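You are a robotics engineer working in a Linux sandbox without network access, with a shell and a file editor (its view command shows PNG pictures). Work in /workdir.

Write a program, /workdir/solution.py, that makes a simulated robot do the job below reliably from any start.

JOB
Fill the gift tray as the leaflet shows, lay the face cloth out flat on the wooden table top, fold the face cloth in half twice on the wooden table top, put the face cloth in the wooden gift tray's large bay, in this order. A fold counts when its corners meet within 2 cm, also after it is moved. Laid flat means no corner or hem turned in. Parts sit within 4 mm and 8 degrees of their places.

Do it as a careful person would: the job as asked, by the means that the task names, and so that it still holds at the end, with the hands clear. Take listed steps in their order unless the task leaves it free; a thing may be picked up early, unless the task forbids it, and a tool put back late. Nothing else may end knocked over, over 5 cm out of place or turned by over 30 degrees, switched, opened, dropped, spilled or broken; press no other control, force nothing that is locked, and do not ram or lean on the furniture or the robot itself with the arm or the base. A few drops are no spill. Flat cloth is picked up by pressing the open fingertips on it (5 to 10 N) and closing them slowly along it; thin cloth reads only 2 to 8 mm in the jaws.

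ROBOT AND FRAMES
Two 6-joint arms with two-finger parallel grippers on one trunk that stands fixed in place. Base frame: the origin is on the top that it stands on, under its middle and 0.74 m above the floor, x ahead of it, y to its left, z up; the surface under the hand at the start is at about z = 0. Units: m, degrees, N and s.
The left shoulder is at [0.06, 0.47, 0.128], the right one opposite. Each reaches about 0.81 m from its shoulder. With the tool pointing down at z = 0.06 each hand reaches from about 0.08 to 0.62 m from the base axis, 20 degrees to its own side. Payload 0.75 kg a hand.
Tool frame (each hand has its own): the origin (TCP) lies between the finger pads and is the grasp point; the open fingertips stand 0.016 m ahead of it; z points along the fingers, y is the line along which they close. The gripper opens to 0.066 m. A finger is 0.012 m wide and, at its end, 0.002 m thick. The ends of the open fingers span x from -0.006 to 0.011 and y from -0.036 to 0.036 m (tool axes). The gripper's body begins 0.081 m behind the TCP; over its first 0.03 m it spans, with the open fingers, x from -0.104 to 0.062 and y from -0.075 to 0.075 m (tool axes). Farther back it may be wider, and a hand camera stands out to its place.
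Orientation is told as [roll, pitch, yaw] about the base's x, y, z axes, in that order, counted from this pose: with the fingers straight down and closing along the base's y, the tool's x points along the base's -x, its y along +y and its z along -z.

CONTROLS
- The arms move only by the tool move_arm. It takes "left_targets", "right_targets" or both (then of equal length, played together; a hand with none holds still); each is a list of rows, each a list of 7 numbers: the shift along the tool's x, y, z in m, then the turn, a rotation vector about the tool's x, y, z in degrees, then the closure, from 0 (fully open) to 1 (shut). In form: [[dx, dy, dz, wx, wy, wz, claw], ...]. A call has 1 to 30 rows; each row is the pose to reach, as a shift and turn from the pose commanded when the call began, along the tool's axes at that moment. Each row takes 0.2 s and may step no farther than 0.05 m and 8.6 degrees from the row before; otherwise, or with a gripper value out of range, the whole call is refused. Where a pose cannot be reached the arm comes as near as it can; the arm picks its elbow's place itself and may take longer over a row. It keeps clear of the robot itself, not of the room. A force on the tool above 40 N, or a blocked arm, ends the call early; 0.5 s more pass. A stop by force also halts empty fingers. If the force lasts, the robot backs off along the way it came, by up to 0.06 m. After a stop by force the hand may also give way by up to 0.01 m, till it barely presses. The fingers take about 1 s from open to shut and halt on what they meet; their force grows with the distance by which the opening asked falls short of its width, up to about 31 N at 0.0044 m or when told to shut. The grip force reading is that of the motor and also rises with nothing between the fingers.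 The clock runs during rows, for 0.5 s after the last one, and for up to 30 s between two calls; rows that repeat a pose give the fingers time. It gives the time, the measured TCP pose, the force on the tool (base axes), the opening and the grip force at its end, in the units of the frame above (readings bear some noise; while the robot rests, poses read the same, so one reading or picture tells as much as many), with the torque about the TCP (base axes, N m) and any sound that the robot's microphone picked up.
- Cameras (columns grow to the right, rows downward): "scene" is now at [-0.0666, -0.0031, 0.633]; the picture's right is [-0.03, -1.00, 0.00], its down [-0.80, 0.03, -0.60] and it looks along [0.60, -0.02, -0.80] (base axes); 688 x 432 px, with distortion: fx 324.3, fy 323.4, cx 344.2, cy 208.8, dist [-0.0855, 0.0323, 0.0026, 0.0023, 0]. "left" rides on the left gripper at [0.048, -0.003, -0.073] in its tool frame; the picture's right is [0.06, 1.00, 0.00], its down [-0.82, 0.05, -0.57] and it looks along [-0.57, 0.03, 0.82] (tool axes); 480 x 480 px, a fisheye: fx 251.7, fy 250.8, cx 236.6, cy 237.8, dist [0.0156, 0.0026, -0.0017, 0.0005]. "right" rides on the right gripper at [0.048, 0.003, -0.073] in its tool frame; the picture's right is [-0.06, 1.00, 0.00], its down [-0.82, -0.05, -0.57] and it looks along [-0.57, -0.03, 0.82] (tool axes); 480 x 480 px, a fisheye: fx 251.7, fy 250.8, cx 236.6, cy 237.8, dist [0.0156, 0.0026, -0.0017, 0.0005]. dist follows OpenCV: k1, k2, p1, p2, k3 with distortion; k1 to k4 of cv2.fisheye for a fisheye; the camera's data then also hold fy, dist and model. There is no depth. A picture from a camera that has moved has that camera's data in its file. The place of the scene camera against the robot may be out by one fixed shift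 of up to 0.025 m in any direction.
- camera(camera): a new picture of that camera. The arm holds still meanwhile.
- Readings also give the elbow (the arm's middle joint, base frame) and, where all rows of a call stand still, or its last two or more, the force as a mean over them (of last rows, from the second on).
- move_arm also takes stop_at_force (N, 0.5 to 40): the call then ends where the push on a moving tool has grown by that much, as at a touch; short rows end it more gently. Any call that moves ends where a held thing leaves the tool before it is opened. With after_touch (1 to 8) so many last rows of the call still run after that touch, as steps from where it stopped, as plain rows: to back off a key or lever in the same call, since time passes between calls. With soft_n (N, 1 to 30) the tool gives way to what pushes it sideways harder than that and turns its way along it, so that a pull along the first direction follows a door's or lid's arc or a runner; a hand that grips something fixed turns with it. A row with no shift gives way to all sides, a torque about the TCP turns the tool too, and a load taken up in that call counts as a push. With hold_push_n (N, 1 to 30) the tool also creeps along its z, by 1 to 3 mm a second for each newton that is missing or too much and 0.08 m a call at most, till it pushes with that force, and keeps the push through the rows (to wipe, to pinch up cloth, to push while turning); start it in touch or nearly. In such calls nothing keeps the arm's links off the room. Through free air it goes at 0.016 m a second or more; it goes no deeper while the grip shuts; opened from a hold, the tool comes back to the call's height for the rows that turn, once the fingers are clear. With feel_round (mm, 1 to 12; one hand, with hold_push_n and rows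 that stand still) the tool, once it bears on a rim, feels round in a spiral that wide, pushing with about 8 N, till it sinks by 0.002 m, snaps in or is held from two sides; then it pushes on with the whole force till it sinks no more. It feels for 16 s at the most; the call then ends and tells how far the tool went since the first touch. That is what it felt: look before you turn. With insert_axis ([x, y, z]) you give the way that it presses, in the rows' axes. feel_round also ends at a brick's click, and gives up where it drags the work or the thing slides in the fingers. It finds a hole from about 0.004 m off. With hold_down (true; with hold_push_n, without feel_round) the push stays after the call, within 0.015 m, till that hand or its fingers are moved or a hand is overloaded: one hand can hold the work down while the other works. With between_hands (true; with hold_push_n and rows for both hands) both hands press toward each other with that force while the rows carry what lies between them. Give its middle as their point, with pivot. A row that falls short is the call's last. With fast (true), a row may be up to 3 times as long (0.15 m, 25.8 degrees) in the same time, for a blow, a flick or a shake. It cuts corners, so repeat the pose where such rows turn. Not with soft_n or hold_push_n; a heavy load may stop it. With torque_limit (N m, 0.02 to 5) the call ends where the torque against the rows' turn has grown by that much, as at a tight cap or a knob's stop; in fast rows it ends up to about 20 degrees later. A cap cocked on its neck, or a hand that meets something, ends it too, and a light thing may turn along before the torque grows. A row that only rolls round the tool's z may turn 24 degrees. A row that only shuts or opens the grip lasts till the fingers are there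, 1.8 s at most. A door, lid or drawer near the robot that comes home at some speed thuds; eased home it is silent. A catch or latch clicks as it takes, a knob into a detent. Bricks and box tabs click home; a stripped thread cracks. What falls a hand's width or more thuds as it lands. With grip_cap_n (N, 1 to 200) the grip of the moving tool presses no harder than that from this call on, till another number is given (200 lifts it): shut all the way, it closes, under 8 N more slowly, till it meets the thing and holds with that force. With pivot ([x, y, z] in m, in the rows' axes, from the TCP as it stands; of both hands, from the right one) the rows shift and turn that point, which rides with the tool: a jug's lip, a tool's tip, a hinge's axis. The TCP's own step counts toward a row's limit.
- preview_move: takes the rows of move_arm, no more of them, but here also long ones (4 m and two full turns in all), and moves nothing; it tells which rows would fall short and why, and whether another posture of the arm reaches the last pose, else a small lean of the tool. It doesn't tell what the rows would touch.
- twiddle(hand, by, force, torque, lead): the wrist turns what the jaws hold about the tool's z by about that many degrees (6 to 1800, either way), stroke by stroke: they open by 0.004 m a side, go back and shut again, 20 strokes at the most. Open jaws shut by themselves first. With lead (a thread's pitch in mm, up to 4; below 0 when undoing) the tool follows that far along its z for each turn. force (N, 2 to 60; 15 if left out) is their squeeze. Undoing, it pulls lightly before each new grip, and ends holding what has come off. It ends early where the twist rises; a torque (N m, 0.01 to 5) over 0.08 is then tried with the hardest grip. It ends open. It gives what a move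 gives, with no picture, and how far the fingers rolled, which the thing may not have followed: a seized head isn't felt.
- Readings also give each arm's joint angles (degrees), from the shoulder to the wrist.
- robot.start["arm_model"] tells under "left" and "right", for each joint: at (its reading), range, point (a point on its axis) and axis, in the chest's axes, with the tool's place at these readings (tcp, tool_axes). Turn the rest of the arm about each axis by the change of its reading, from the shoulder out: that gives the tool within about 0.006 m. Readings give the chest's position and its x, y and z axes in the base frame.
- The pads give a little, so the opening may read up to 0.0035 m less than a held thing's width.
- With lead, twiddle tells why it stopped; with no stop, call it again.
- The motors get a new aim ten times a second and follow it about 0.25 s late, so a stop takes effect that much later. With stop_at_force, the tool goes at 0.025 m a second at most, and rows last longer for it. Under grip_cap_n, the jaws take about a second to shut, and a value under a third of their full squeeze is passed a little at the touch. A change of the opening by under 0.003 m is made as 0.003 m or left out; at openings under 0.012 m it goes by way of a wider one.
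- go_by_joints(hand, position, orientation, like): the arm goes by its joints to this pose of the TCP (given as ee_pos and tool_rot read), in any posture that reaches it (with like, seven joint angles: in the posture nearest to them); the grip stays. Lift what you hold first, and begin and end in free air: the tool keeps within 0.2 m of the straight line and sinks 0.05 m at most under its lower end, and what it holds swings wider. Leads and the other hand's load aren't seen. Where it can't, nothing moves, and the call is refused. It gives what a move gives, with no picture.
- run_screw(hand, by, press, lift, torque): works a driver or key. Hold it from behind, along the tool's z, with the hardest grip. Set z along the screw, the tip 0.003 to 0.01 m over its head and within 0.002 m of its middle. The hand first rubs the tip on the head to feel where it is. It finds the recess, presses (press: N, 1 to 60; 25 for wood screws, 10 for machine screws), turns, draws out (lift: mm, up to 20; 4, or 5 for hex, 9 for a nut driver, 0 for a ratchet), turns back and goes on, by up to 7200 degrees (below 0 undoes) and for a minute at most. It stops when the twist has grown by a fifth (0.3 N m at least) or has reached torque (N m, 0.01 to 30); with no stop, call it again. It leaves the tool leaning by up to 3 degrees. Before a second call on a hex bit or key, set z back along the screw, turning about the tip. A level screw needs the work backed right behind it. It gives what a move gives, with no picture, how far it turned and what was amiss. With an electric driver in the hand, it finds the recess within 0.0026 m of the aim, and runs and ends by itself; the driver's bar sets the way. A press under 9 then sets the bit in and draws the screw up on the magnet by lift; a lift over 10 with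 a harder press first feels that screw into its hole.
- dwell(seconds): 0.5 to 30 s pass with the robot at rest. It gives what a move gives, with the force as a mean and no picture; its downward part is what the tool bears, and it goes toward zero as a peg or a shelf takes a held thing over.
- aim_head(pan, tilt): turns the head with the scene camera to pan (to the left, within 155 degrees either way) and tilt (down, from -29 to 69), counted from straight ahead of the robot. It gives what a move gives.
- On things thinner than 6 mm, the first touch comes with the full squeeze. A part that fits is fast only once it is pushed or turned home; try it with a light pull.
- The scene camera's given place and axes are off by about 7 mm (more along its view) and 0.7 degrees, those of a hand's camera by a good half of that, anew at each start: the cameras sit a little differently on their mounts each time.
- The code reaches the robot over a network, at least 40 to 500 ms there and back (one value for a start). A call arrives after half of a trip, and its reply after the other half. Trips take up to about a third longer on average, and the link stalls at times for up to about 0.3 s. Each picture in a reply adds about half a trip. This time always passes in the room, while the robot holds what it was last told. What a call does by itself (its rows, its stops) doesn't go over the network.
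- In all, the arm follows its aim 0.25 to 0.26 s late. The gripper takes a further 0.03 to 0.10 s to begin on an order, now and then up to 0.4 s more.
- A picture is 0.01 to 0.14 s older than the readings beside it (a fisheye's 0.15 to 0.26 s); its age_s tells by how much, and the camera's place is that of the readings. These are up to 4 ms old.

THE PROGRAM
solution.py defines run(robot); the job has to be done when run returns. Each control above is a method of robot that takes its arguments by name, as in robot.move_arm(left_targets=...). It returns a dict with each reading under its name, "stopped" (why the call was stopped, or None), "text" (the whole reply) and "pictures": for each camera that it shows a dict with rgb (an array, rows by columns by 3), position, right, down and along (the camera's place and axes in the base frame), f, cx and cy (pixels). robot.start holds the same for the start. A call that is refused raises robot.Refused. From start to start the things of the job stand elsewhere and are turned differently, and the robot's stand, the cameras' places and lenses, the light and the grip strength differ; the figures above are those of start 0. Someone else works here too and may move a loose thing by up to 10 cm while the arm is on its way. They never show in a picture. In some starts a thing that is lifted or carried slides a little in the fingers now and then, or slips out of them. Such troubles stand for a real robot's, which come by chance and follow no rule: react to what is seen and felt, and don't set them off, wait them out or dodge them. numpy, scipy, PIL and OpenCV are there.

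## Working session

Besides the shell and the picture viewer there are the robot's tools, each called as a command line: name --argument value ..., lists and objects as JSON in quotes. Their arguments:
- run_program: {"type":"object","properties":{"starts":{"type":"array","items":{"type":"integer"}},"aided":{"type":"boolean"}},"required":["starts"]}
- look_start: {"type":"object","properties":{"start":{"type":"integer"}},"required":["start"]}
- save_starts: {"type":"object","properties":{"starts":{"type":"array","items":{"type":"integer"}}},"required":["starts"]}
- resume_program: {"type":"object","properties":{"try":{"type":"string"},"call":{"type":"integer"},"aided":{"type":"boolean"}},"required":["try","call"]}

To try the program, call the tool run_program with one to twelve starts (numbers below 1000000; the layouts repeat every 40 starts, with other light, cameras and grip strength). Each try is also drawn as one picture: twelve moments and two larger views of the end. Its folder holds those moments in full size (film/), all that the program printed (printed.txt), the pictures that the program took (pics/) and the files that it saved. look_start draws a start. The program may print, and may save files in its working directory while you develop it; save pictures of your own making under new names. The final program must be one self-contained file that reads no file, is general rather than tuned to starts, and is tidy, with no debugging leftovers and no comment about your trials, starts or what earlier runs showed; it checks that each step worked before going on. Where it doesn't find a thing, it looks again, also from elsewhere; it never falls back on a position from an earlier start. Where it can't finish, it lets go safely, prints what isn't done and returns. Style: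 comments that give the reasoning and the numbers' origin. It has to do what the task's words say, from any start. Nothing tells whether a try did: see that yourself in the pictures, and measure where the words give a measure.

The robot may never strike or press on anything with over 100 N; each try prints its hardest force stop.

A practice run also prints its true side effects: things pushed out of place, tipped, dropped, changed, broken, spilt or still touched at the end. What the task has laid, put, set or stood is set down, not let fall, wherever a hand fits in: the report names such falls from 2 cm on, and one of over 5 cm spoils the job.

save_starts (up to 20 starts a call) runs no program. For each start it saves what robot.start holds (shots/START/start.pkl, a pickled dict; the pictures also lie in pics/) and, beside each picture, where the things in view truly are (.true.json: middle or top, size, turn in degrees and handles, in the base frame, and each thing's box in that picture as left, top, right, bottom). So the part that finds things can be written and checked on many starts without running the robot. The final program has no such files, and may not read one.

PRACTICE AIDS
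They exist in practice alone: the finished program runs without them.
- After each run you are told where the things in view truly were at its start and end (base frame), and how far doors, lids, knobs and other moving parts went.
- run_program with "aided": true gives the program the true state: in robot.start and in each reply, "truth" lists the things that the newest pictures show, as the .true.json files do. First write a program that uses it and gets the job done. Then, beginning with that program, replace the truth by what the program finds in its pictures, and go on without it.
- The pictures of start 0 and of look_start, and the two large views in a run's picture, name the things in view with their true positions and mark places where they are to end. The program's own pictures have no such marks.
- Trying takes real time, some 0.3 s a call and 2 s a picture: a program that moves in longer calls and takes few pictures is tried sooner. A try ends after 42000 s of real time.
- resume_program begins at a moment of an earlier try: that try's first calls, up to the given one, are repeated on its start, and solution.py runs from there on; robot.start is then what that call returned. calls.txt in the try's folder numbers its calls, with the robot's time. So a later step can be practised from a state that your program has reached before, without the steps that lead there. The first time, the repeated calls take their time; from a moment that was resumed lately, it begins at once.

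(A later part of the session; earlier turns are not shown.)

run_program --starts '[1,4,5,6,8,9,13,17,30,31,32,33]' --aided true

```text
start 1: the program ran to its end; ended at 185 s after 127 calls; force stops 0; side effects: none; picture: runs/067_start1/film.png
truly, at the start (base frame, m): wooden gift tray middle [0.316, 0.44, 0.018], turned -90.0 degrees; slatted soap dish middle [0.486, 0.535, 0.024], turned -90.0 degrees; blossom bath soap middle [0.5, 0.456, 0.021], turned 0.0 degrees; hand balm tin middle [0.52, 0.246, 0.017], turned -67.0 degrees; face cloth middle [0.419, -0.371, 0.007], its own corners [[0.399, -0.419, 0.008], [0.55, -0.534, 0.024], [0.338, -0.333, 0.008], [0.325, -0.194, 0.003]], 62% lying open; wooden table top top [0.346, 0.12, 0.0], turned -90.0 degrees; wooden gift tray's large bay top [0.316, 0.487, 0.006], turned -90.0 degrees; gift board middle [0.486, 0.45, 0.004], turned -90.0 degrees; bath gift leaflet middle [0.636, 0.55, 0.133], turned -90.0 degrees
truly, at the end (base frame, m): wooden gift tray middle [0.316, 0.44, 0.018], turned -90.0 degrees; slatted soap dish middle [0.352, 0.341, 0.022], turned -90.0 degrees; blossom bath soap middle [0.44, 0.41, 0.039], turned 90.0 degrees; hand balm tin middle [0.24, 0.331, 0.033], turned -133.0 degrees; face cloth middle [0.419, -0.371, 0.007], its own corners [[0.399, -0.419, 0.008], [0.55, -0.534, 0.024], [0.338, -0.333, 0.008], [0.325, -0.194, 0.003]], 62% lying open; wooden table top top [0.346, 0.12, 0.0], turned -90.0 degrees; wooden gift tray's large bay top [0.316, 0.487, 0.006], turned -90.0 degrees; microwave door middle [0.346, -0.804, 0.311], turned to 0.0 degrees (shut 0.0, open 100.0); gift board middle [0.486, 0.45, 0.004], turned -90.0 degrees; bath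 gift leaflet middle [0.636, 0.55, 0.133], turned -90.0 degrees; top left sink unit drawer middle [0.375, -0.891, 0.047], slid to 0.0 (shut 0.0, open 0.475)
truly, parts that move: microwave door turns from 0 (shut) to 100 (open) degrees: 0 at the start, 0 to 0 on the way, 0 at the end; top left sink unit drawer slides from 0 (shut) to 475 (open) mm: 0 at the start, 0 to 0 on the way, 0 at the end

start 4: the program ran to its end; ended at 249 s after 180 calls; force stops 0; side effects: none; picture: runs/067_start4/film.png
truly, at the start (base frame, m): wooden gift tray middle [0.316, 0.44, 0.018], turned -90.0 degrees; slatted soap dish middle [0.486, 0.535, 0.024], turned -90.0 degrees; blossom bath soap middle [0.486, 0.445, 0.021], turned -90.0 degrees; hand balm tin middle [0.513, 0.206, 0.017], turned 143.0 degrees; face cloth middle [0.466, -0.383, 0.007], its own corners [[0.457, -0.434, 0.008], [0.628, -0.515, 0.024], [0.38, -0.362, 0.008], [0.337, -0.228, 0.003]], 62% lying open; wooden table top top [0.346, 0.12, 0.0], turned -90.0 degrees; wooden gift tray's large bay top [0.316, 0.487, 0.006], turned -90.0 degrees
truly, at the end (base frame, m): wooden gift tray middle [0.316, 0.441, 0.018], turned -90.0 degrees; slatted soap dish middle [0.353, 0.34, 0.022], turned -90.0 degrees; blossom bath soap middle [0.438, 0.388, 0.04], turned -90.0 degrees; hand balm tin middle [0.363, 0.212, 0.017], turned -155.0 degrees; face cloth middle [0.466, -0.383, 0.007], its own corners [[0.457, -0.434, 0.008], [0.628, -0.515, 0.024], [0.38, -0.362, 0.008], [0.337, -0.228, 0.003]], 62% lying open; wooden table top top [0.346, 0.12, 0.0], turned -90.0 degrees; wooden gift tray's large bay top [0.316, 0.488, 0.006], turned -90.0 degrees; microwave door middle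 [0.346, -0.804, 0.311], turned to 0.0 degrees (shut 0.0, open 100.0); gift board middle [0.486, 0.45, 0.004], turned -90.0 degrees; bath gift leaflet middle [0.643, 0.548, 0.133], turned -89.0 degrees
truly, parts that move: microwave door turns from 0 (shut) to 100 (open) degrees: 0 at the start, 0 to 0 on the way, 0 at the end; top left sink unit drawer slides from 0 (shut) to 475 (open) mm: 0 at the start, 0 to 0 on the way, 0 at the end

start 5: the program ran to its end; ended at 175 s after 120 calls; force stops 0; side effects: none; picture: runs/067_start5/film.png
truly, at the start (base frame, m): wooden gift tray middle [0.316, 0.44, 0.018], turned -90.0 degrees; slatted soap dish middle [0.486, 0.535, 0.024], turned -90.0 degrees; blossom bath soap middle [0.486, 0.445, 0.021], turned -90.0 degrees; hand balm tin middle [0.468, 0.321, 0.025], turned -104.0 degrees; face cloth middle [0.432, -0.371, 0.007], its own corners [[0.433, -0.423, 0.008], [0.616, -0.472, 0.024], [0.344, -0.367, 0.008], [0.277, -0.244, 0.003]], 62% lying open; wooden table top top [0.346, 0.12, 0.0], turned -90.0 degrees; wooden gift tray's large bay top [0.316, 0.487, 0.006], turned -90.0 degrees; gift board middle [0.486, 0.45, 0.004], turned -90.0 degrees; microwave door middle [0.346, -0.804, 0.311], turned to 0.0 degrees (shut 0.0, open 100.0); bath gift leaflet middle [0.648, 0.547, 0.133], turned -89.0 degrees; top left sink unit drawer middle [0.375, -0.891, 0.047], slid to 0.0 (shut 0.0, open 0.475)
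truly, at the end (base frame, m): wooden gift tray middle [0.315, 0.44, 0.018], turned -90.0 degrees; slatted soap dish middle [0.35, 0.341, 0.022], turned -90.0 degrees; blossom bath soap middle [0.349, 0.34, 0.045], turned -90.0 degrees; hand balm tin middle [0.24, 0.34, 0.033], turned -101.0 degrees; face cloth middle [0.432, -0.371, 0.007], its own corners [[0.433, -0.423, 0.008], [0.616, -0.472, 0.024], [0.344, -0.367, 0.008], [0.277, -0.244, 0.003]], 62% lying open; wooden table top top [0.346, 0.12, 0.0], turned -90.0 degrees; wooden gift tray's large bay top [0.315, 0.487, 0.006], turned -90.0 degrees; microwave door middle [0.346, -0.804, 0.311], turned to 0.0 degrees (shut 0.0, open 100.0); gift board middle [0.486, 0.45, 0.004], turned -90.0 degrees; bath gift leaflet middle [0.648, 0.547, 0.133], turned -89.0 degrees; top left sink unit drawer middle [0.375, -0.891, 0.047], slid to 0.0 (shut 0.0, open 0.475)
truly, parts that move: microwave door turns from 0 (shut) to 100 (open) degrees: 0 at the start, 0 to 0 on the way, 0 at the end; top left sink unit drawer slides from 0 (shut) to 475 (open) mm: 0 at the start, 0 to 0 on the way, 0 at the end

start 6: the program ran to its end; ended at 155 s after 102 calls; force stops 0; side effects: none; picture: runs/067_start6/film.png
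truly, at the start (base frame, m): wooden gift tray middle [0.316, 0.44, 0.018], turned -90.0 degrees; slatted soap dish middle [0.474, 0.566, 0.02], turned -170.0 degrees; blossom bath soap middle [0.486, 0.445, 0.021], turned -90.0 degrees; hand balm tin middle [0.499, 0.38, 0.025], turned 95.0 degrees; face cloth middle [0.404, -0.35, 0.007], its own corners [[0.391, -0.401, 0.008], [0.554, -0.497, 0.024], [0.32, -0.323, 0.008], [0.289, -0.185, 0.003]], 61% lying open; wooden table top top [0.346, 0.12, 0.0], turned -90.0 degrees; wooden gift tray's large bay top [0.316, 0.487, 0.006], turned -90.0 degrees; gift board middle [0.486, 0.45, 0.004], turned -90.0 degrees; bath gift leaflet middle [0.636, 0.55, 0.133], turned -90.0 degrees
truly, at the end (base frame, m): wooden gift tray middle [0.316, 0.44, 0.018], turned -90.0 degrees; slatted soap dish middle [0.4, 0.444, 0.037], turned -90.0 degrees; blossom bath soap middle [0.486, 0.445, 0.021], turned -90.0 degrees; hand balm tin middle [0.356, 0.347, 0.029], turned 102.0 degrees; face cloth middle [0.404, -0.35, 0.007], its own corners [[0.391, -0.401, 0.008], [0.554, -0.497, 0.024], [0.32, -0.323, 0.008], [0.289, -0.185, 0.003]], 61% lying open; wooden table top top [0.346, 0.12, 0.0], turned -90.0 degrees; wooden gift tray's large bay top [0.316, 0.487, 0.006], turned -90.0 degrees; microwave door middle [0.346, -0.804, 0.311], turned to 0.0 degrees (shut 0.0, open 100.0); gift board middle [0.486, 0.45, 0.004], turned -90.0 degrees; bath gift leaflet middle [0.636, 0.55, 0.133], turned -90.0 degrees; top left sink unit drawer middle [0.375, -0.891, 0.047], slid to 0.0 (shut 0.0, open 0.475)
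truly, parts that move: microwave door turns from 0 (shut) to 100 (open) degrees: 0 at the start, 0 to 0 on the way, 0 at the end; top left sink unit drawer slides from 0 (shut) to 475 (open) mm: 0 at the start, 0 to 0 on the way, 0 at the end

start 8: the program ran to its end; ended at 187 s after 119 calls; force stops 0; side effects: none; picture: runs/067_start8/film.png
truly, at the start (base frame, m): wooden gift tray middle [0.316, 0.39, 0.018], turned -90.0 degrees; slatted soap dish middle [0.486, 0.485, 0.024], turned -90.0 degrees; blossom bath soap middle [0.486, 0.395, 0.021], turned -90.0 degrees; hand balm tin middle [0.469, 0.248, 0.021], turned 28.0 degrees; face cloth middle [0.39, -0.416, 0.007], its own corners [[0.381, -0.468, 0.008], [0.551, -0.55, 0.024], [0.304, -0.395, 0.008], [0.262, -0.261, 0.003]], 62% lying open; wooden table top top [0.346, 0.07, 0.0], turned -90.0 degrees; wooden gift tray's large bay top [0.316, 0.437, 0.006], turned -90.0 degrees; gift board middle [0.486, 0.4, 0.004], turned -90.0 degrees; bath gift leaflet middle [0.636, 0.5, 0.133], turned -90.0 degrees
truly, at the end (base frame, m): wooden gift tray middle [0.316, 0.39, 0.018], turned -90.0 degrees; slatted soap dish middle [0.352, 0.29, 0.022], turned -91.0 degrees; blossom bath soap middle [0.353, 0.289, 0.045], turned -91.0 degrees; hand balm tin middle [0.405, 0.258, 0.057], turned 54.0 degrees; face cloth middle [0.39, -0.416, 0.007], its own corners [[0.381, -0.468, 0.008], [0.551, -0.55, 0.024], [0.304, -0.395, 0.008], [0.262, -0.261, 0.003]], 62% lying open; wooden table top top [0.346, 0.07, 0.0], turned -90.0 degrees; wooden gift tray's large bay top [0.316, 0.437, 0.006], turned -90.0 degrees; microwave door middle [0.346, -0.854, 0.311], turned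 to 0.0 degrees (shut 0.0, open 100.0); gift board middle [0.486, 0.4, 0.004], turned -90.0 degrees; bath gift leaflet middle [0.636, 0.5, 0.133], turned -90.0 degrees
truly, parts that move: microwave door turns from 0 (shut) to 100 (open) degrees: 0 at the start, 0 to 0 on the way, 0 at the end; microwave turntable turns from 0 (shut) to 90 (open) degrees: 0 at the start, 0 to 0 on the way, 0 at the end

start 9: the program ran to its end; ended at 351 s after 264 calls; force stops 0; side effects: none; picture: runs/067_start9/film.png
truly, at the start (base frame, m): wooden gift tray middle [0.316, 0.44, 0.018], turned -90.0 degrees; slatted soap dish middle [0.486, 0.535, 0.024], turned -90.0 degrees; blossom bath soap middle [0.486, 0.445, 0.021], turned -90.0 degrees; hand balm tin middle [0.465, 0.379, 0.025], turned 169.0 degrees; face cloth middle [0.375, -0.344, 0.007], its own corners [[0.348, -0.389, 0.008], [0.478, -0.527, 0.024], [0.301, -0.294, 0.008], [0.31, -0.154, 0.003]], 62% lying open; wooden table top top [0.346, 0.12, 0.0], turned -90.0 degrees; wooden gift tray's large bay top [0.316, 0.487, 0.006], turned -90.0 degrees; gift board middle [0.486, 0.45, 0.004], turned -90.0 degrees; bath gift leaflet middle [0.636, 0.55, 0.133], turned -90.0 degrees
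truly, at the end (base frame, m): wooden gift tray middle [0.316, 0.44, 0.018], turned -90.0 degrees; slatted soap dish middle [0.352, 0.34, 0.022], turned -89.0 degrees; blossom bath soap middle [0.372, 0.444, 0.019], turned 88.0 degrees; hand balm tin middle [0.365, 0.397, 0.036], turned 173.0 degrees; face cloth middle [0.375, -0.344, 0.007], its own corners [[0.348, -0.389, 0.008], [0.478, -0.527, 0.024], [0.301, -0.294, 0.008], [0.31, -0.154, 0.003]], 62% lying open; wooden table top top [0.346, 0.12, 0.0], turned -90.0 degrees; wooden gift tray's large bay top [0.316, 0.487, 0.006], turned -90.0 degrees; microwave door middle [0.346, -0.804, 0.311], turned to 0.0 degrees (shut 0.0, open 100.0); gift board middle [0.486, 0.45, 0.004], turned -90.0 degrees; bath gift leaflet middle [0.636, 0.55, 0.133], turned -90.0 degrees; top left sink unit drawer middle [0.375, -0.891, 0.047], slid to 0.0 (shut 0.0, open 0.475)
truly, parts that move: microwave door turns from 0 (shut) to 100 (open) degrees: 0 at the start, 0 to 0 on the way, 0 at the end; top left sink unit drawer slides from 0 (shut) to 475 (open) mm: 0 at the start, 0 to 0 on the way, 0 at the end

start 13: the program ran to its end; ended at 308 s after 180 calls; force stops 0; side effects: none; picture: runs/067_start13/film.png
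truly, at the start (base frame, m): wooden gift tray middle [0.31, 0.454, 0.018], turned -90.0 degrees; slatted soap dish middle [0.486, 0.535, 0.024], turned -90.0 degrees; blossom bath soap middle [0.486, 0.445, 0.021], turned -90.0 degrees; hand balm tin middle [0.375, 0.233, 0.017], turned 13.0 degrees; face cloth middle [0.367, -0.361, 0.007], its own corners [[0.35, -0.41, 0.008], [0.504, -0.519, 0.024], [0.285, -0.326, 0.008], [0.266, -0.187, 0.003]], 62% lying open; wooden table top top [0.346, 0.12, 0.0], turned -90.0 degrees; wooden gift tray's large bay top [0.31, 0.501, 0.006], turned -90.0 degrees; microwave door middle [0.346, -0.804, 0.311], turned to 0.0 degrees (shut 0.0, open 100.0); gift board middle [0.486, 0.45, 0.004], turned -90.0 degrees
truly, at the end (base frame, m): wooden gift tray middle [0.31, 0.454, 0.018], turned -90.0 degrees; slatted soap dish middle [0.347, 0.353, 0.022], turned -90.0 degrees; blossom bath soap middle [0.367, 0.394, 0.041], turned -90.0 degrees; hand balm tin middle [0.303, 0.286, 0.023], turned 2.0 degrees; face cloth middle [0.367, -0.361, 0.007], its own corners [[0.35, -0.41, 0.008], [0.504, -0.519, 0.024], [0.285, -0.326, 0.008], [0.266, -0.187, 0.003]], 62% lying open; wooden table top top [0.346, 0.12, 0.0], turned -90.0 degrees; wooden gift tray's large bay top [0.31, 0.501, 0.006], turned -90.0 degrees; microwave door middle [0.346, -0.804, 0.311], turned to 0.0 degrees (shut 0.0, open 100.0); gift board middle [0.486, 0.45, 0.004], turned -90.0 degrees; microwave turntable middle [0.511, -0.812, 0.219], turned to 0.0 degrees (shut 0.0, open 90.0); bath gift leaflet middle [0.636, 0.55, 0.133], turned -90.0 degrees
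truly, parts that move: microwave door turns from 0 (shut) to 100 (open) degrees: 0 at the start, 0 to 0 on the way, 0 at the end; top left sink unit drawer slides from 0 (shut) to 475 (open) mm: 0 at the start, 0 to 0 on the way, 0 at the end; microwave turntable turns from 0 (shut) to 90 (open) degrees: 0 at the start, 0 to 0 on the way, 0 at the end

start 17: the program ran to its end; ended at 202 s after 164 calls; force stops 0; side effects: none; picture: runs/067_start17/film.png
truly, at the start (base frame, m): wooden gift tray middle [0.311, 0.456, 0.018], turned -89.0 degrees; slatted soap dish middle [0.486, 0.535, 0.024], turned -90.0 degrees; blossom bath soap middle [0.486, 0.445, 0.021], turned -90.0 degrees; hand balm tin middle [0.412, 0.204, 0.017], turned 132.0 degrees; face cloth middle [0.391, -0.387, 0.007], its own corners [[0.381, -0.438, 0.008], [0.549, -0.524, 0.024], [0.305, -0.365, 0.008], [0.266, -0.23, 0.003]], 62% lying open; wooden table top top [0.346, 0.12, 0.0], turned -90.0 degrees; wooden gift tray's large bay top [0.31, 0.503, 0.006], turned -89.0 degrees; gift board middle [0.486, 0.45, 0.004], turned -90.0 degrees; microwave door middle [0.346, -0.804, 0.311], turned to 0.0 degrees (shut 0.0, open 100.0); bath gift leaflet middle [0.636, 0.55, 0.133], turned -90.0 degrees; top left sink unit drawer middle [0.375, -0.891, 0.047], slid to 0.0 (shut 0.0, open 0.475)
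truly, at the end (base frame, m): wooden gift tray middle [0.311, 0.456, 0.018], turned -89.0 degrees; slatted soap dish middle [0.349, 0.357, 0.022], turned -89.0 degrees; blossom bath soap middle [0.348, 0.357, 0.045], turned -89.0 degrees; hand balm tin middle [0.32, 0.283, 0.023], turned -179.0 degrees; face cloth middle [0.391, -0.387, 0.007], its own corners [[0.381, -0.438, 0.008], [0.549, -0.524, 0.024], [0.305, -0.365, 0.008], [0.266, -0.23, 0.003]], 62% lying open; wooden table top top [0.346, 0.12, 0.0], turned -90.0 degrees; wooden gift tray's large bay top [0.31, 0.503, 0.006], turned -89.0 degrees; microwave door middle [0.346, -0.804, 0.311], turned to 0.0 degrees (shut 0.0, open 100.0); gift board middle [0.486, 0.45, 0.004], turned -90.0 degrees; bath gift leaflet middle [0.636, 0.55, 0.133], turned -90.0 degrees; top left sink unit drawer middle [0.375, -0.891, 0.047], slid to 0.0 (shut 0.0, open 0.475)
truly, parts that move: microwave door turns from 0 (shut) to 100 (open) degrees: 0 at the start, 0 to 0 on the way, 0 at the end; top left sink unit drawer slides from 0 (shut) to 475 (open) mm: 0 at the start, 0 to 0 on the way, 0 at the end

start 30: the program ran to its end; ended at 326 s after 212 calls; force stops 1, the hardest at 41 N; side effects: none; picture: runs/067_start30/film.png
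truly, at the start (base frame, m): wooden gift tray middle [0.316, 0.44, 0.018], turned -90.0 degrees; slatted soap dish middle [0.486, 0.535, 0.024], turned -90.0 degrees; blossom bath soap middle [0.486, 0.445, 0.021], turned -90.0 degrees; hand balm tin middle [0.478, 0.381, 0.025], turned 85.0 degrees; face cloth middle [0.398, -0.354, 0.007], its own corners [[0.372, -0.4, 0.008], [0.506, -0.533, 0.024], [0.323, -0.306, 0.008], [0.328, -0.166, 0.003]], 62% lying open; wooden table top top [0.346, 0.12, 0.0], turned -90.0 degrees; wooden gift tray's large bay top [0.316, 0.487, 0.006], turned -90.0 degrees; gift board middle [0.486, 0.45, 0.004], turned -90.0 degrees
truly, at the end (base frame, m): wooden gift tray middle [0.316, 0.44, 0.018], turned -90.0 degrees; slatted soap dish middle [0.43, 0.451, 0.046], turned -76.0 degrees; blossom bath soap middle [0.485, 0.445, 0.021], turned -90.0 degrees; hand balm tin middle [0.367, 0.333, 0.029], turned 94.0 degrees; face cloth middle [0.398, -0.354, 0.007], its own corners [[0.372, -0.4, 0.008], [0.506, -0.533, 0.024], [0.323, -0.306, 0.008], [0.328, -0.166, 0.003]], 62% lying open; wooden table top top [0.346, 0.12, 0.0], turned -90.0 degrees; wooden gift tray's large bay top [0.316, 0.487, 0.006], turned -90.0 degrees; microwave door middle [0.346, -0.804, 0.311], turned to 0.0 degrees (shut 0.0, open 100.0); gift board middle [0.486, 0.45, 0.004], turned -90.0 degrees; bath gift leaflet middle [0.643, 0.546, 0.133], turned -91.0 degrees; top left sink unit drawer middle [0.375, -0.891, 0.047], slid to 0.0 (shut 0.0, open 0.475)
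truly, parts that move: microwave door turns from 0 (shut) to 100 (open) degrees: 0 at the start, 0 to 0 on the way, 0 at the end; top left sink unit drawer slides from 0 (shut) to 475 (open) mm: 0 at the start, 0 to 0 on the way, 0 at the end

start 31: the program ran to its end; ended at 216 s after 130 calls; force stops 0; side effects: none; picture: runs/067_start31/film.png
truly, at the start (base frame, m): wooden gift tray middle [0.31, 0.438, 0.018], turned -91.0 degrees; slatted soap dish middle [0.486, 0.535, 0.024], turned -90.0 degrees; blossom bath soap middle [0.485, 0.409, 0.021], turned 80.0 degrees; hand balm tin middle [0.467, 0.294, 0.021], turned -165.0 degrees; face cloth middle [0.471, -0.375, 0.007], its own corners [[0.458, -0.426, 0.008], [0.622, -0.521, 0.024], [0.387, -0.348, 0.008], [0.355, -0.211, 0.003]], 62% lying open; wooden table top top [0.346, 0.12, 0.0], turned -90.0 degrees; wooden gift tray's large bay top [0.311, 0.485, 0.006], turned -91.0 degrees; microwave door middle [0.346, -0.804, 0.311], turned to 0.0 degrees (shut 0.0, open 100.0); gift board middle [0.486, 0.45, 0.004], turned -90.0 degrees
truly, at the end (base frame, m): wooden gift tray middle [0.31, 0.438, 0.018], turned -91.0 degrees; slatted soap dish middle [0.337, 0.412, 0.029], turned -90.0 degrees; blossom bath soap middle [0.461, 0.383, 0.021], turned -101.0 degrees; hand balm tin middle [0.34, 0.328, 0.029], turned -100.0 degrees; face cloth middle [0.471, -0.375, 0.007], its own corners [[0.458, -0.426, 0.008], [0.622, -0.521, 0.024], [0.387, -0.348, 0.008], [0.355, -0.211, 0.003]], 62% lying open; wooden table top top [0.346, 0.12, 0.0], turned -90.0 degrees; wooden gift tray's large bay top [0.311, 0.484, 0.006], turned -91.0 degrees; microwave door middle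 [0.346, -0.804, 0.311], turned to 0.0 degrees (shut 0.0, open 100.0); gift board middle [0.486, 0.45, 0.004], turned -90.0 degrees; bath gift leaflet middle [0.636, 0.55, 0.133], turned -90.0 degrees; top left sink unit drawer middle [0.375, -0.891, 0.047], slid to 0.0 (shut 0.0, open 0.475)
truly, parts that move: microwave door turns from 0 (shut) to 100 (open) degrees: 0 at the start, 0 to 0 on the way, 0 at the end; top left sink unit drawer slides from 0 (shut) to 475 (open) mm: 0 at the start, 0 to 0 on the way, 0 at the end

start 32: the program ran to its end; ended at 327 s after 207 calls; force stops 0; side effects: none; picture: runs/067_start32/film.png
truly, at the start (base frame, m): wooden gift tray middle [0.316, 0.44, 0.018], turned -90.0 degrees; slatted soap dish middle [0.486, 0.535, 0.024], turned -90.0 degrees; blossom bath soap middle [0.486, 0.445, 0.021], turned -90.0 degrees; hand balm tin middle [0.37, 0.216, 0.017], turned -141.0 degrees; face cloth middle [0.407, -0.337, 0.007], its own corners [[0.389, -0.385, 0.008], [0.541, -0.497, 0.024], [0.326, -0.3, 0.008], [0.309, -0.161, 0.003]], 62% lying open; wooden table top top [0.346, 0.12, 0.0], turned -90.0 degrees; wooden gift tray's large bay top [0.316, 0.487, 0.006], turned -90.0 degrees; gift board middle [0.486, 0.45, 0.004], turned -90.0 degrees
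truly, at the end (base frame, m): wooden gift tray middle [0.316, 0.44, 0.018], turned -90.0 degrees; slatted soap dish middle [0.364, 0.481, 0.022], turned 87.0 degrees; blossom bath soap middle [0.473, 0.51, 0.021], turned 24.0 degrees; hand balm tin middle [0.343, 0.207, 0.023], turned -157.0 degrees; face cloth middle [0.407, -0.337, 0.007], its own corners [[0.389, -0.385, 0.008], [0.541, -0.497, 0.024], [0.326, -0.3, 0.008], [0.309, -0.161, 0.003]], 62% lying open; wooden table top top [0.346, 0.12, 0.0], turned -90.0 degrees; wooden gift tray's large bay top [0.315, 0.487, 0.006], turned -90.0 degrees; microwave door middle [0.346, -0.804, 0.311], turned to 0.0 degrees (shut 0.0, open 100.0); gift board middle [0.486, 0.45, 0.004], turned -90.0 degrees; microwave turntable middle [0.512, -0.812, 0.219], turned to 0.0 degrees (shut 0.0, open 90.0); bath gift leaflet middle [0.636, 0.55, 0.133], turned -90.0 degrees
truly, parts that move: microwave door turns from 0 (shut) to 100 (open) degrees: 0 at the start, 0 to 0 on the way, 0 at the end; top left sink unit drawer slides from 0 (shut) to 475 (open) mm: 0 at the start, 0 to 0 on the way, 0 at the end; microwave turntable turns from 0 (shut) to 90 (open) degrees: 0 at the start, 0 to 0 on the way, 0 at the end

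start 33: the program ran to its end; ended at 238 s after 147 calls; force stops 0; side effects: none; picture: runs/067_start33/film.png
truly, at the start (base frame, m): wooden gift tray middle [0.316, 0.34, 0.018], turned -90.0 degrees; slatted soap dish middle [0.486, 0.435, 0.024], turned -90.0 degrees; blossom bath soap middle [0.476, 0.332, 0.021], turned 104.0 degrees; hand balm tin middle [0.468, 0.232, 0.025], turned -146.0 degrees; face cloth middle [0.409, -0.477, 0.007], its own corners [[0.414, -0.529, 0.008], [0.6, -0.563, 0.024], [0.32, -0.48, 0.008], [0.244, -0.362, 0.003]], 62% lying open; wooden table top top [0.346, 0.02, 0.0], turned -90.0 degrees; wooden gift tray's large bay top [0.316, 0.387, 0.006], turned -90.0 degrees; gift board middle [0.486, 0.35, 0.004], turned -90.0 degrees
truly, at the end (base frame, m): wooden gift tray middle [0.313, 0.34, 0.018], turned -90.0 degrees; slatted soap dish middle [0.44, 0.428, 0.038], turned 177.0 degrees; blossom bath soap middle [0.5, 0.286, 0.021], turned 69.0 degrees; hand balm tin middle [0.329, 0.248, 0.029], turned 22.0 degrees; face cloth middle [0.409, -0.477, 0.007], its own corners [[0.414, -0.529, 0.008], [0.6, -0.563, 0.024], [0.32, -0.48, 0.008], [0.244, -0.362, 0.003]], 62% lying open; wooden table top top [0.346, 0.02, 0.0], turned -90.0 degrees; wooden gift tray's large bay top [0.313, 0.387, 0.006], turned -90.0 degrees; bath gift leaflet middle [0.636, 0.45, 0.133], turned -90.0 degrees; gift board middle [0.486, 0.35, 0.004], turned -90.0 degrees; microwave door middle [0.346, -0.904, 0.311], turned to 0.0 degrees (shut 0.0, open 100.0)
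truly, parts that move: microwave door turns from 0 (shut) to 100 (open) degrees: 0 at the start, 0 to 0 on the way, 0 at the end
```

```bash
cd /workdir && wc -l src/*.py && grep -h -E "DROP|LOST|PICK FAILED|TROUBLE" runs/067_*/log.txt | head -150
```

```text
   158 src/a_geom.py
   255 src/b_fit.py
    75 src/c_things.py
   258 src/d_arm.py
    90 src/dbgtools.py
   152 src/dev0.py
   122 src/e_cal.py
    14 src/exp.py
   278 src/f_parts.py
   144 src/g_outline.py
   359 src/h_cloth.py
    26 src/i_run.py
  1776 src/prog.py
  3707 total
 82 109.6 DROP soap 0.5 [0.44, 0.41, 0.039] 90.0 34 found True
115 160.3 DROP tin 0.9 [0.24, 0.331, 0.033] -133.0 180 found False
 82 133.9 DROP soap 0.8 [0.378, 0.378, 0.051] -90.0 0 found True
106 168.3 DROP soap 0.8 [0.366, 0.394, 0.041] -90.0 77 found True
135 225.6 DROP tin 0.2 [0.339, 0.257, 0.017] 26.0 0 found True
152 253.0 DROP tin 0.9 [0.271, 0.337, 0.033] 26.0 0 found True
168 278.4 DROP tin 0.6 [0.303, 0.286, 0.023] 2.0 88 found False
105 126.3 DROP tin 0.8 [0.402, 0.214, 0.017] 134.0 0 found True
126 149.5 DROP tin 0.2 [0.358, 0.235, 0.017] 149.0 0 found True
152 178.5 DROP tin 0.5 [0.32, 0.283, 0.023] -179.0 88 found False
 55  86.2 DROP soap dish forced [0.451, 0.452, 0.051] -80.0 2 found True
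 69 102.9 PICK FAILED
 94 137.7 DROP soap dish forced [0.409, 0.399, 0.043] -85.0 12 found True
123 175.3 DROP soap dish forced [0.369, 0.422, 0.033] -114.0 21 found True
149 223.6 DROP soap dish forced [0.441, 0.445, 0.051] -77.0 2 found True
163 240.3 PICK FAILED
166 244.9 TROUBLE the soap is out of reach
183 271.7 DROP tin forced [0.303, 0.338, 0.033] 80.0 0 found True
200 297.3 DROP tin forced [0.367, 0.333, 0.029] 94.0 88 found False
 56  83.3 DROP soap dish forced [0.366, 0.405, 0.041] -106.0 29 found True
 89 137.5 DROP soap forced [0.461, 0.383, 0.021] -101.0 180 found True
118 188.7 DROP tin forced [0.34, 0.328, 0.029] -100.0 88 found False
 57  83.0 DROP soap dish forced [0.46, 0.46, 0.049] -89.0 2 found True
 60  88.0 PICK FAILED
 66  97.0 PICK FAILED
 91 130.2 DROP soap dish forced [0.453, 0.461, 0.051] -84.0 2 found True
111 157.4 DROP soap dish forced [0.368, 0.379, 0.128] -89.0 50 found True
140 207.0 DROP soap forced [0.473, 0.51, 0.021] 24.0 180 found True
166 254.7 DROP tin forced [0.286, 0.33, 0.033] -133.0 0 found True
179 275.4 DROP tin forced [0.338, 0.244, 0.017] -116.0 0 found True
195 300.0 DROP tin forced [0.343, 0.207, 0.023] -157.0 88 found False
 57  85.4 DROP soap dish forced [0.428, 0.37, 0.046] -85.0 8 found True
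 57  85.4 TROUBLE the soap dish is out of reach
 76 113.2 DROP soap forced [0.5, 0.286, 0.021] 69.0 180 found True
100 156.1 PICK FAILED
117 183.4 DROP tin forced [0.359, 0.235, 0.023] -108.0 0 found True
135 210.4 DROP tin forced [0.329, 0.248, 0.029] 22.0 88 found False
117 148.4 DROP soap 0.9 [0.367, 0.357, 0.051] -89.0 0 found True
135 171.2 DROP soap 0.5 [0.438, 0.388, 0.04] -90.0 37 found True
168 222.9 DROP tin 0.6 [0.363, 0.212, 0.017] -155.0 180 found False
108 148.5 DROP tin 0.7 [0.24, 0.34, 0.033] -101.0 180 found False
 57  80.6 DROP soap dish 0.5 [0.4, 0.444, 0.037] -90.0 28 found True
 69 106.2 TROUBLE the soap is out of reach
 90 129.6 DROP tin 0.4 [0.356, 0.347, 0.029] 102.0 88 found False
107 159.4 DROP tin 0.4 [0.405, 0.258, 0.057] 54.0 69 found False
 48  66.1 PICK FAILED
 71  95.1 DROP soap dish 0.8 [0.43, 0.441, 0.046] -90.0 8 found True
 74 100.0 PICK FAILED
 80 109.0 PICK FAILED
101 134.7 DROP soap dish 0.3 [0.446, 0.471, 0.051] -89.0 2 found True
155 195.5 DROP soap 0.6 [0.374, 0.418, 0.019] -90.0 0 found True
171 215.7 DROP soap 0.7 [0.389, 0.374, 0.051] -92.0 4 found True
190 238.4 DROP soap 0.7 [0.398, 0.384, 0.05] -90.0 3 found True
209 261.6 DROP soap 0.8 [0.384, 0.353, 0.051] -86.0 0 found True
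226 282.4 DROP soap 0.8 [0.371, 0.435, 0.019] 90.0 180 found True
252 325.6 DROP tin 0.4 [0.365, 0.397, 0.036] 173.0 33 found False
```

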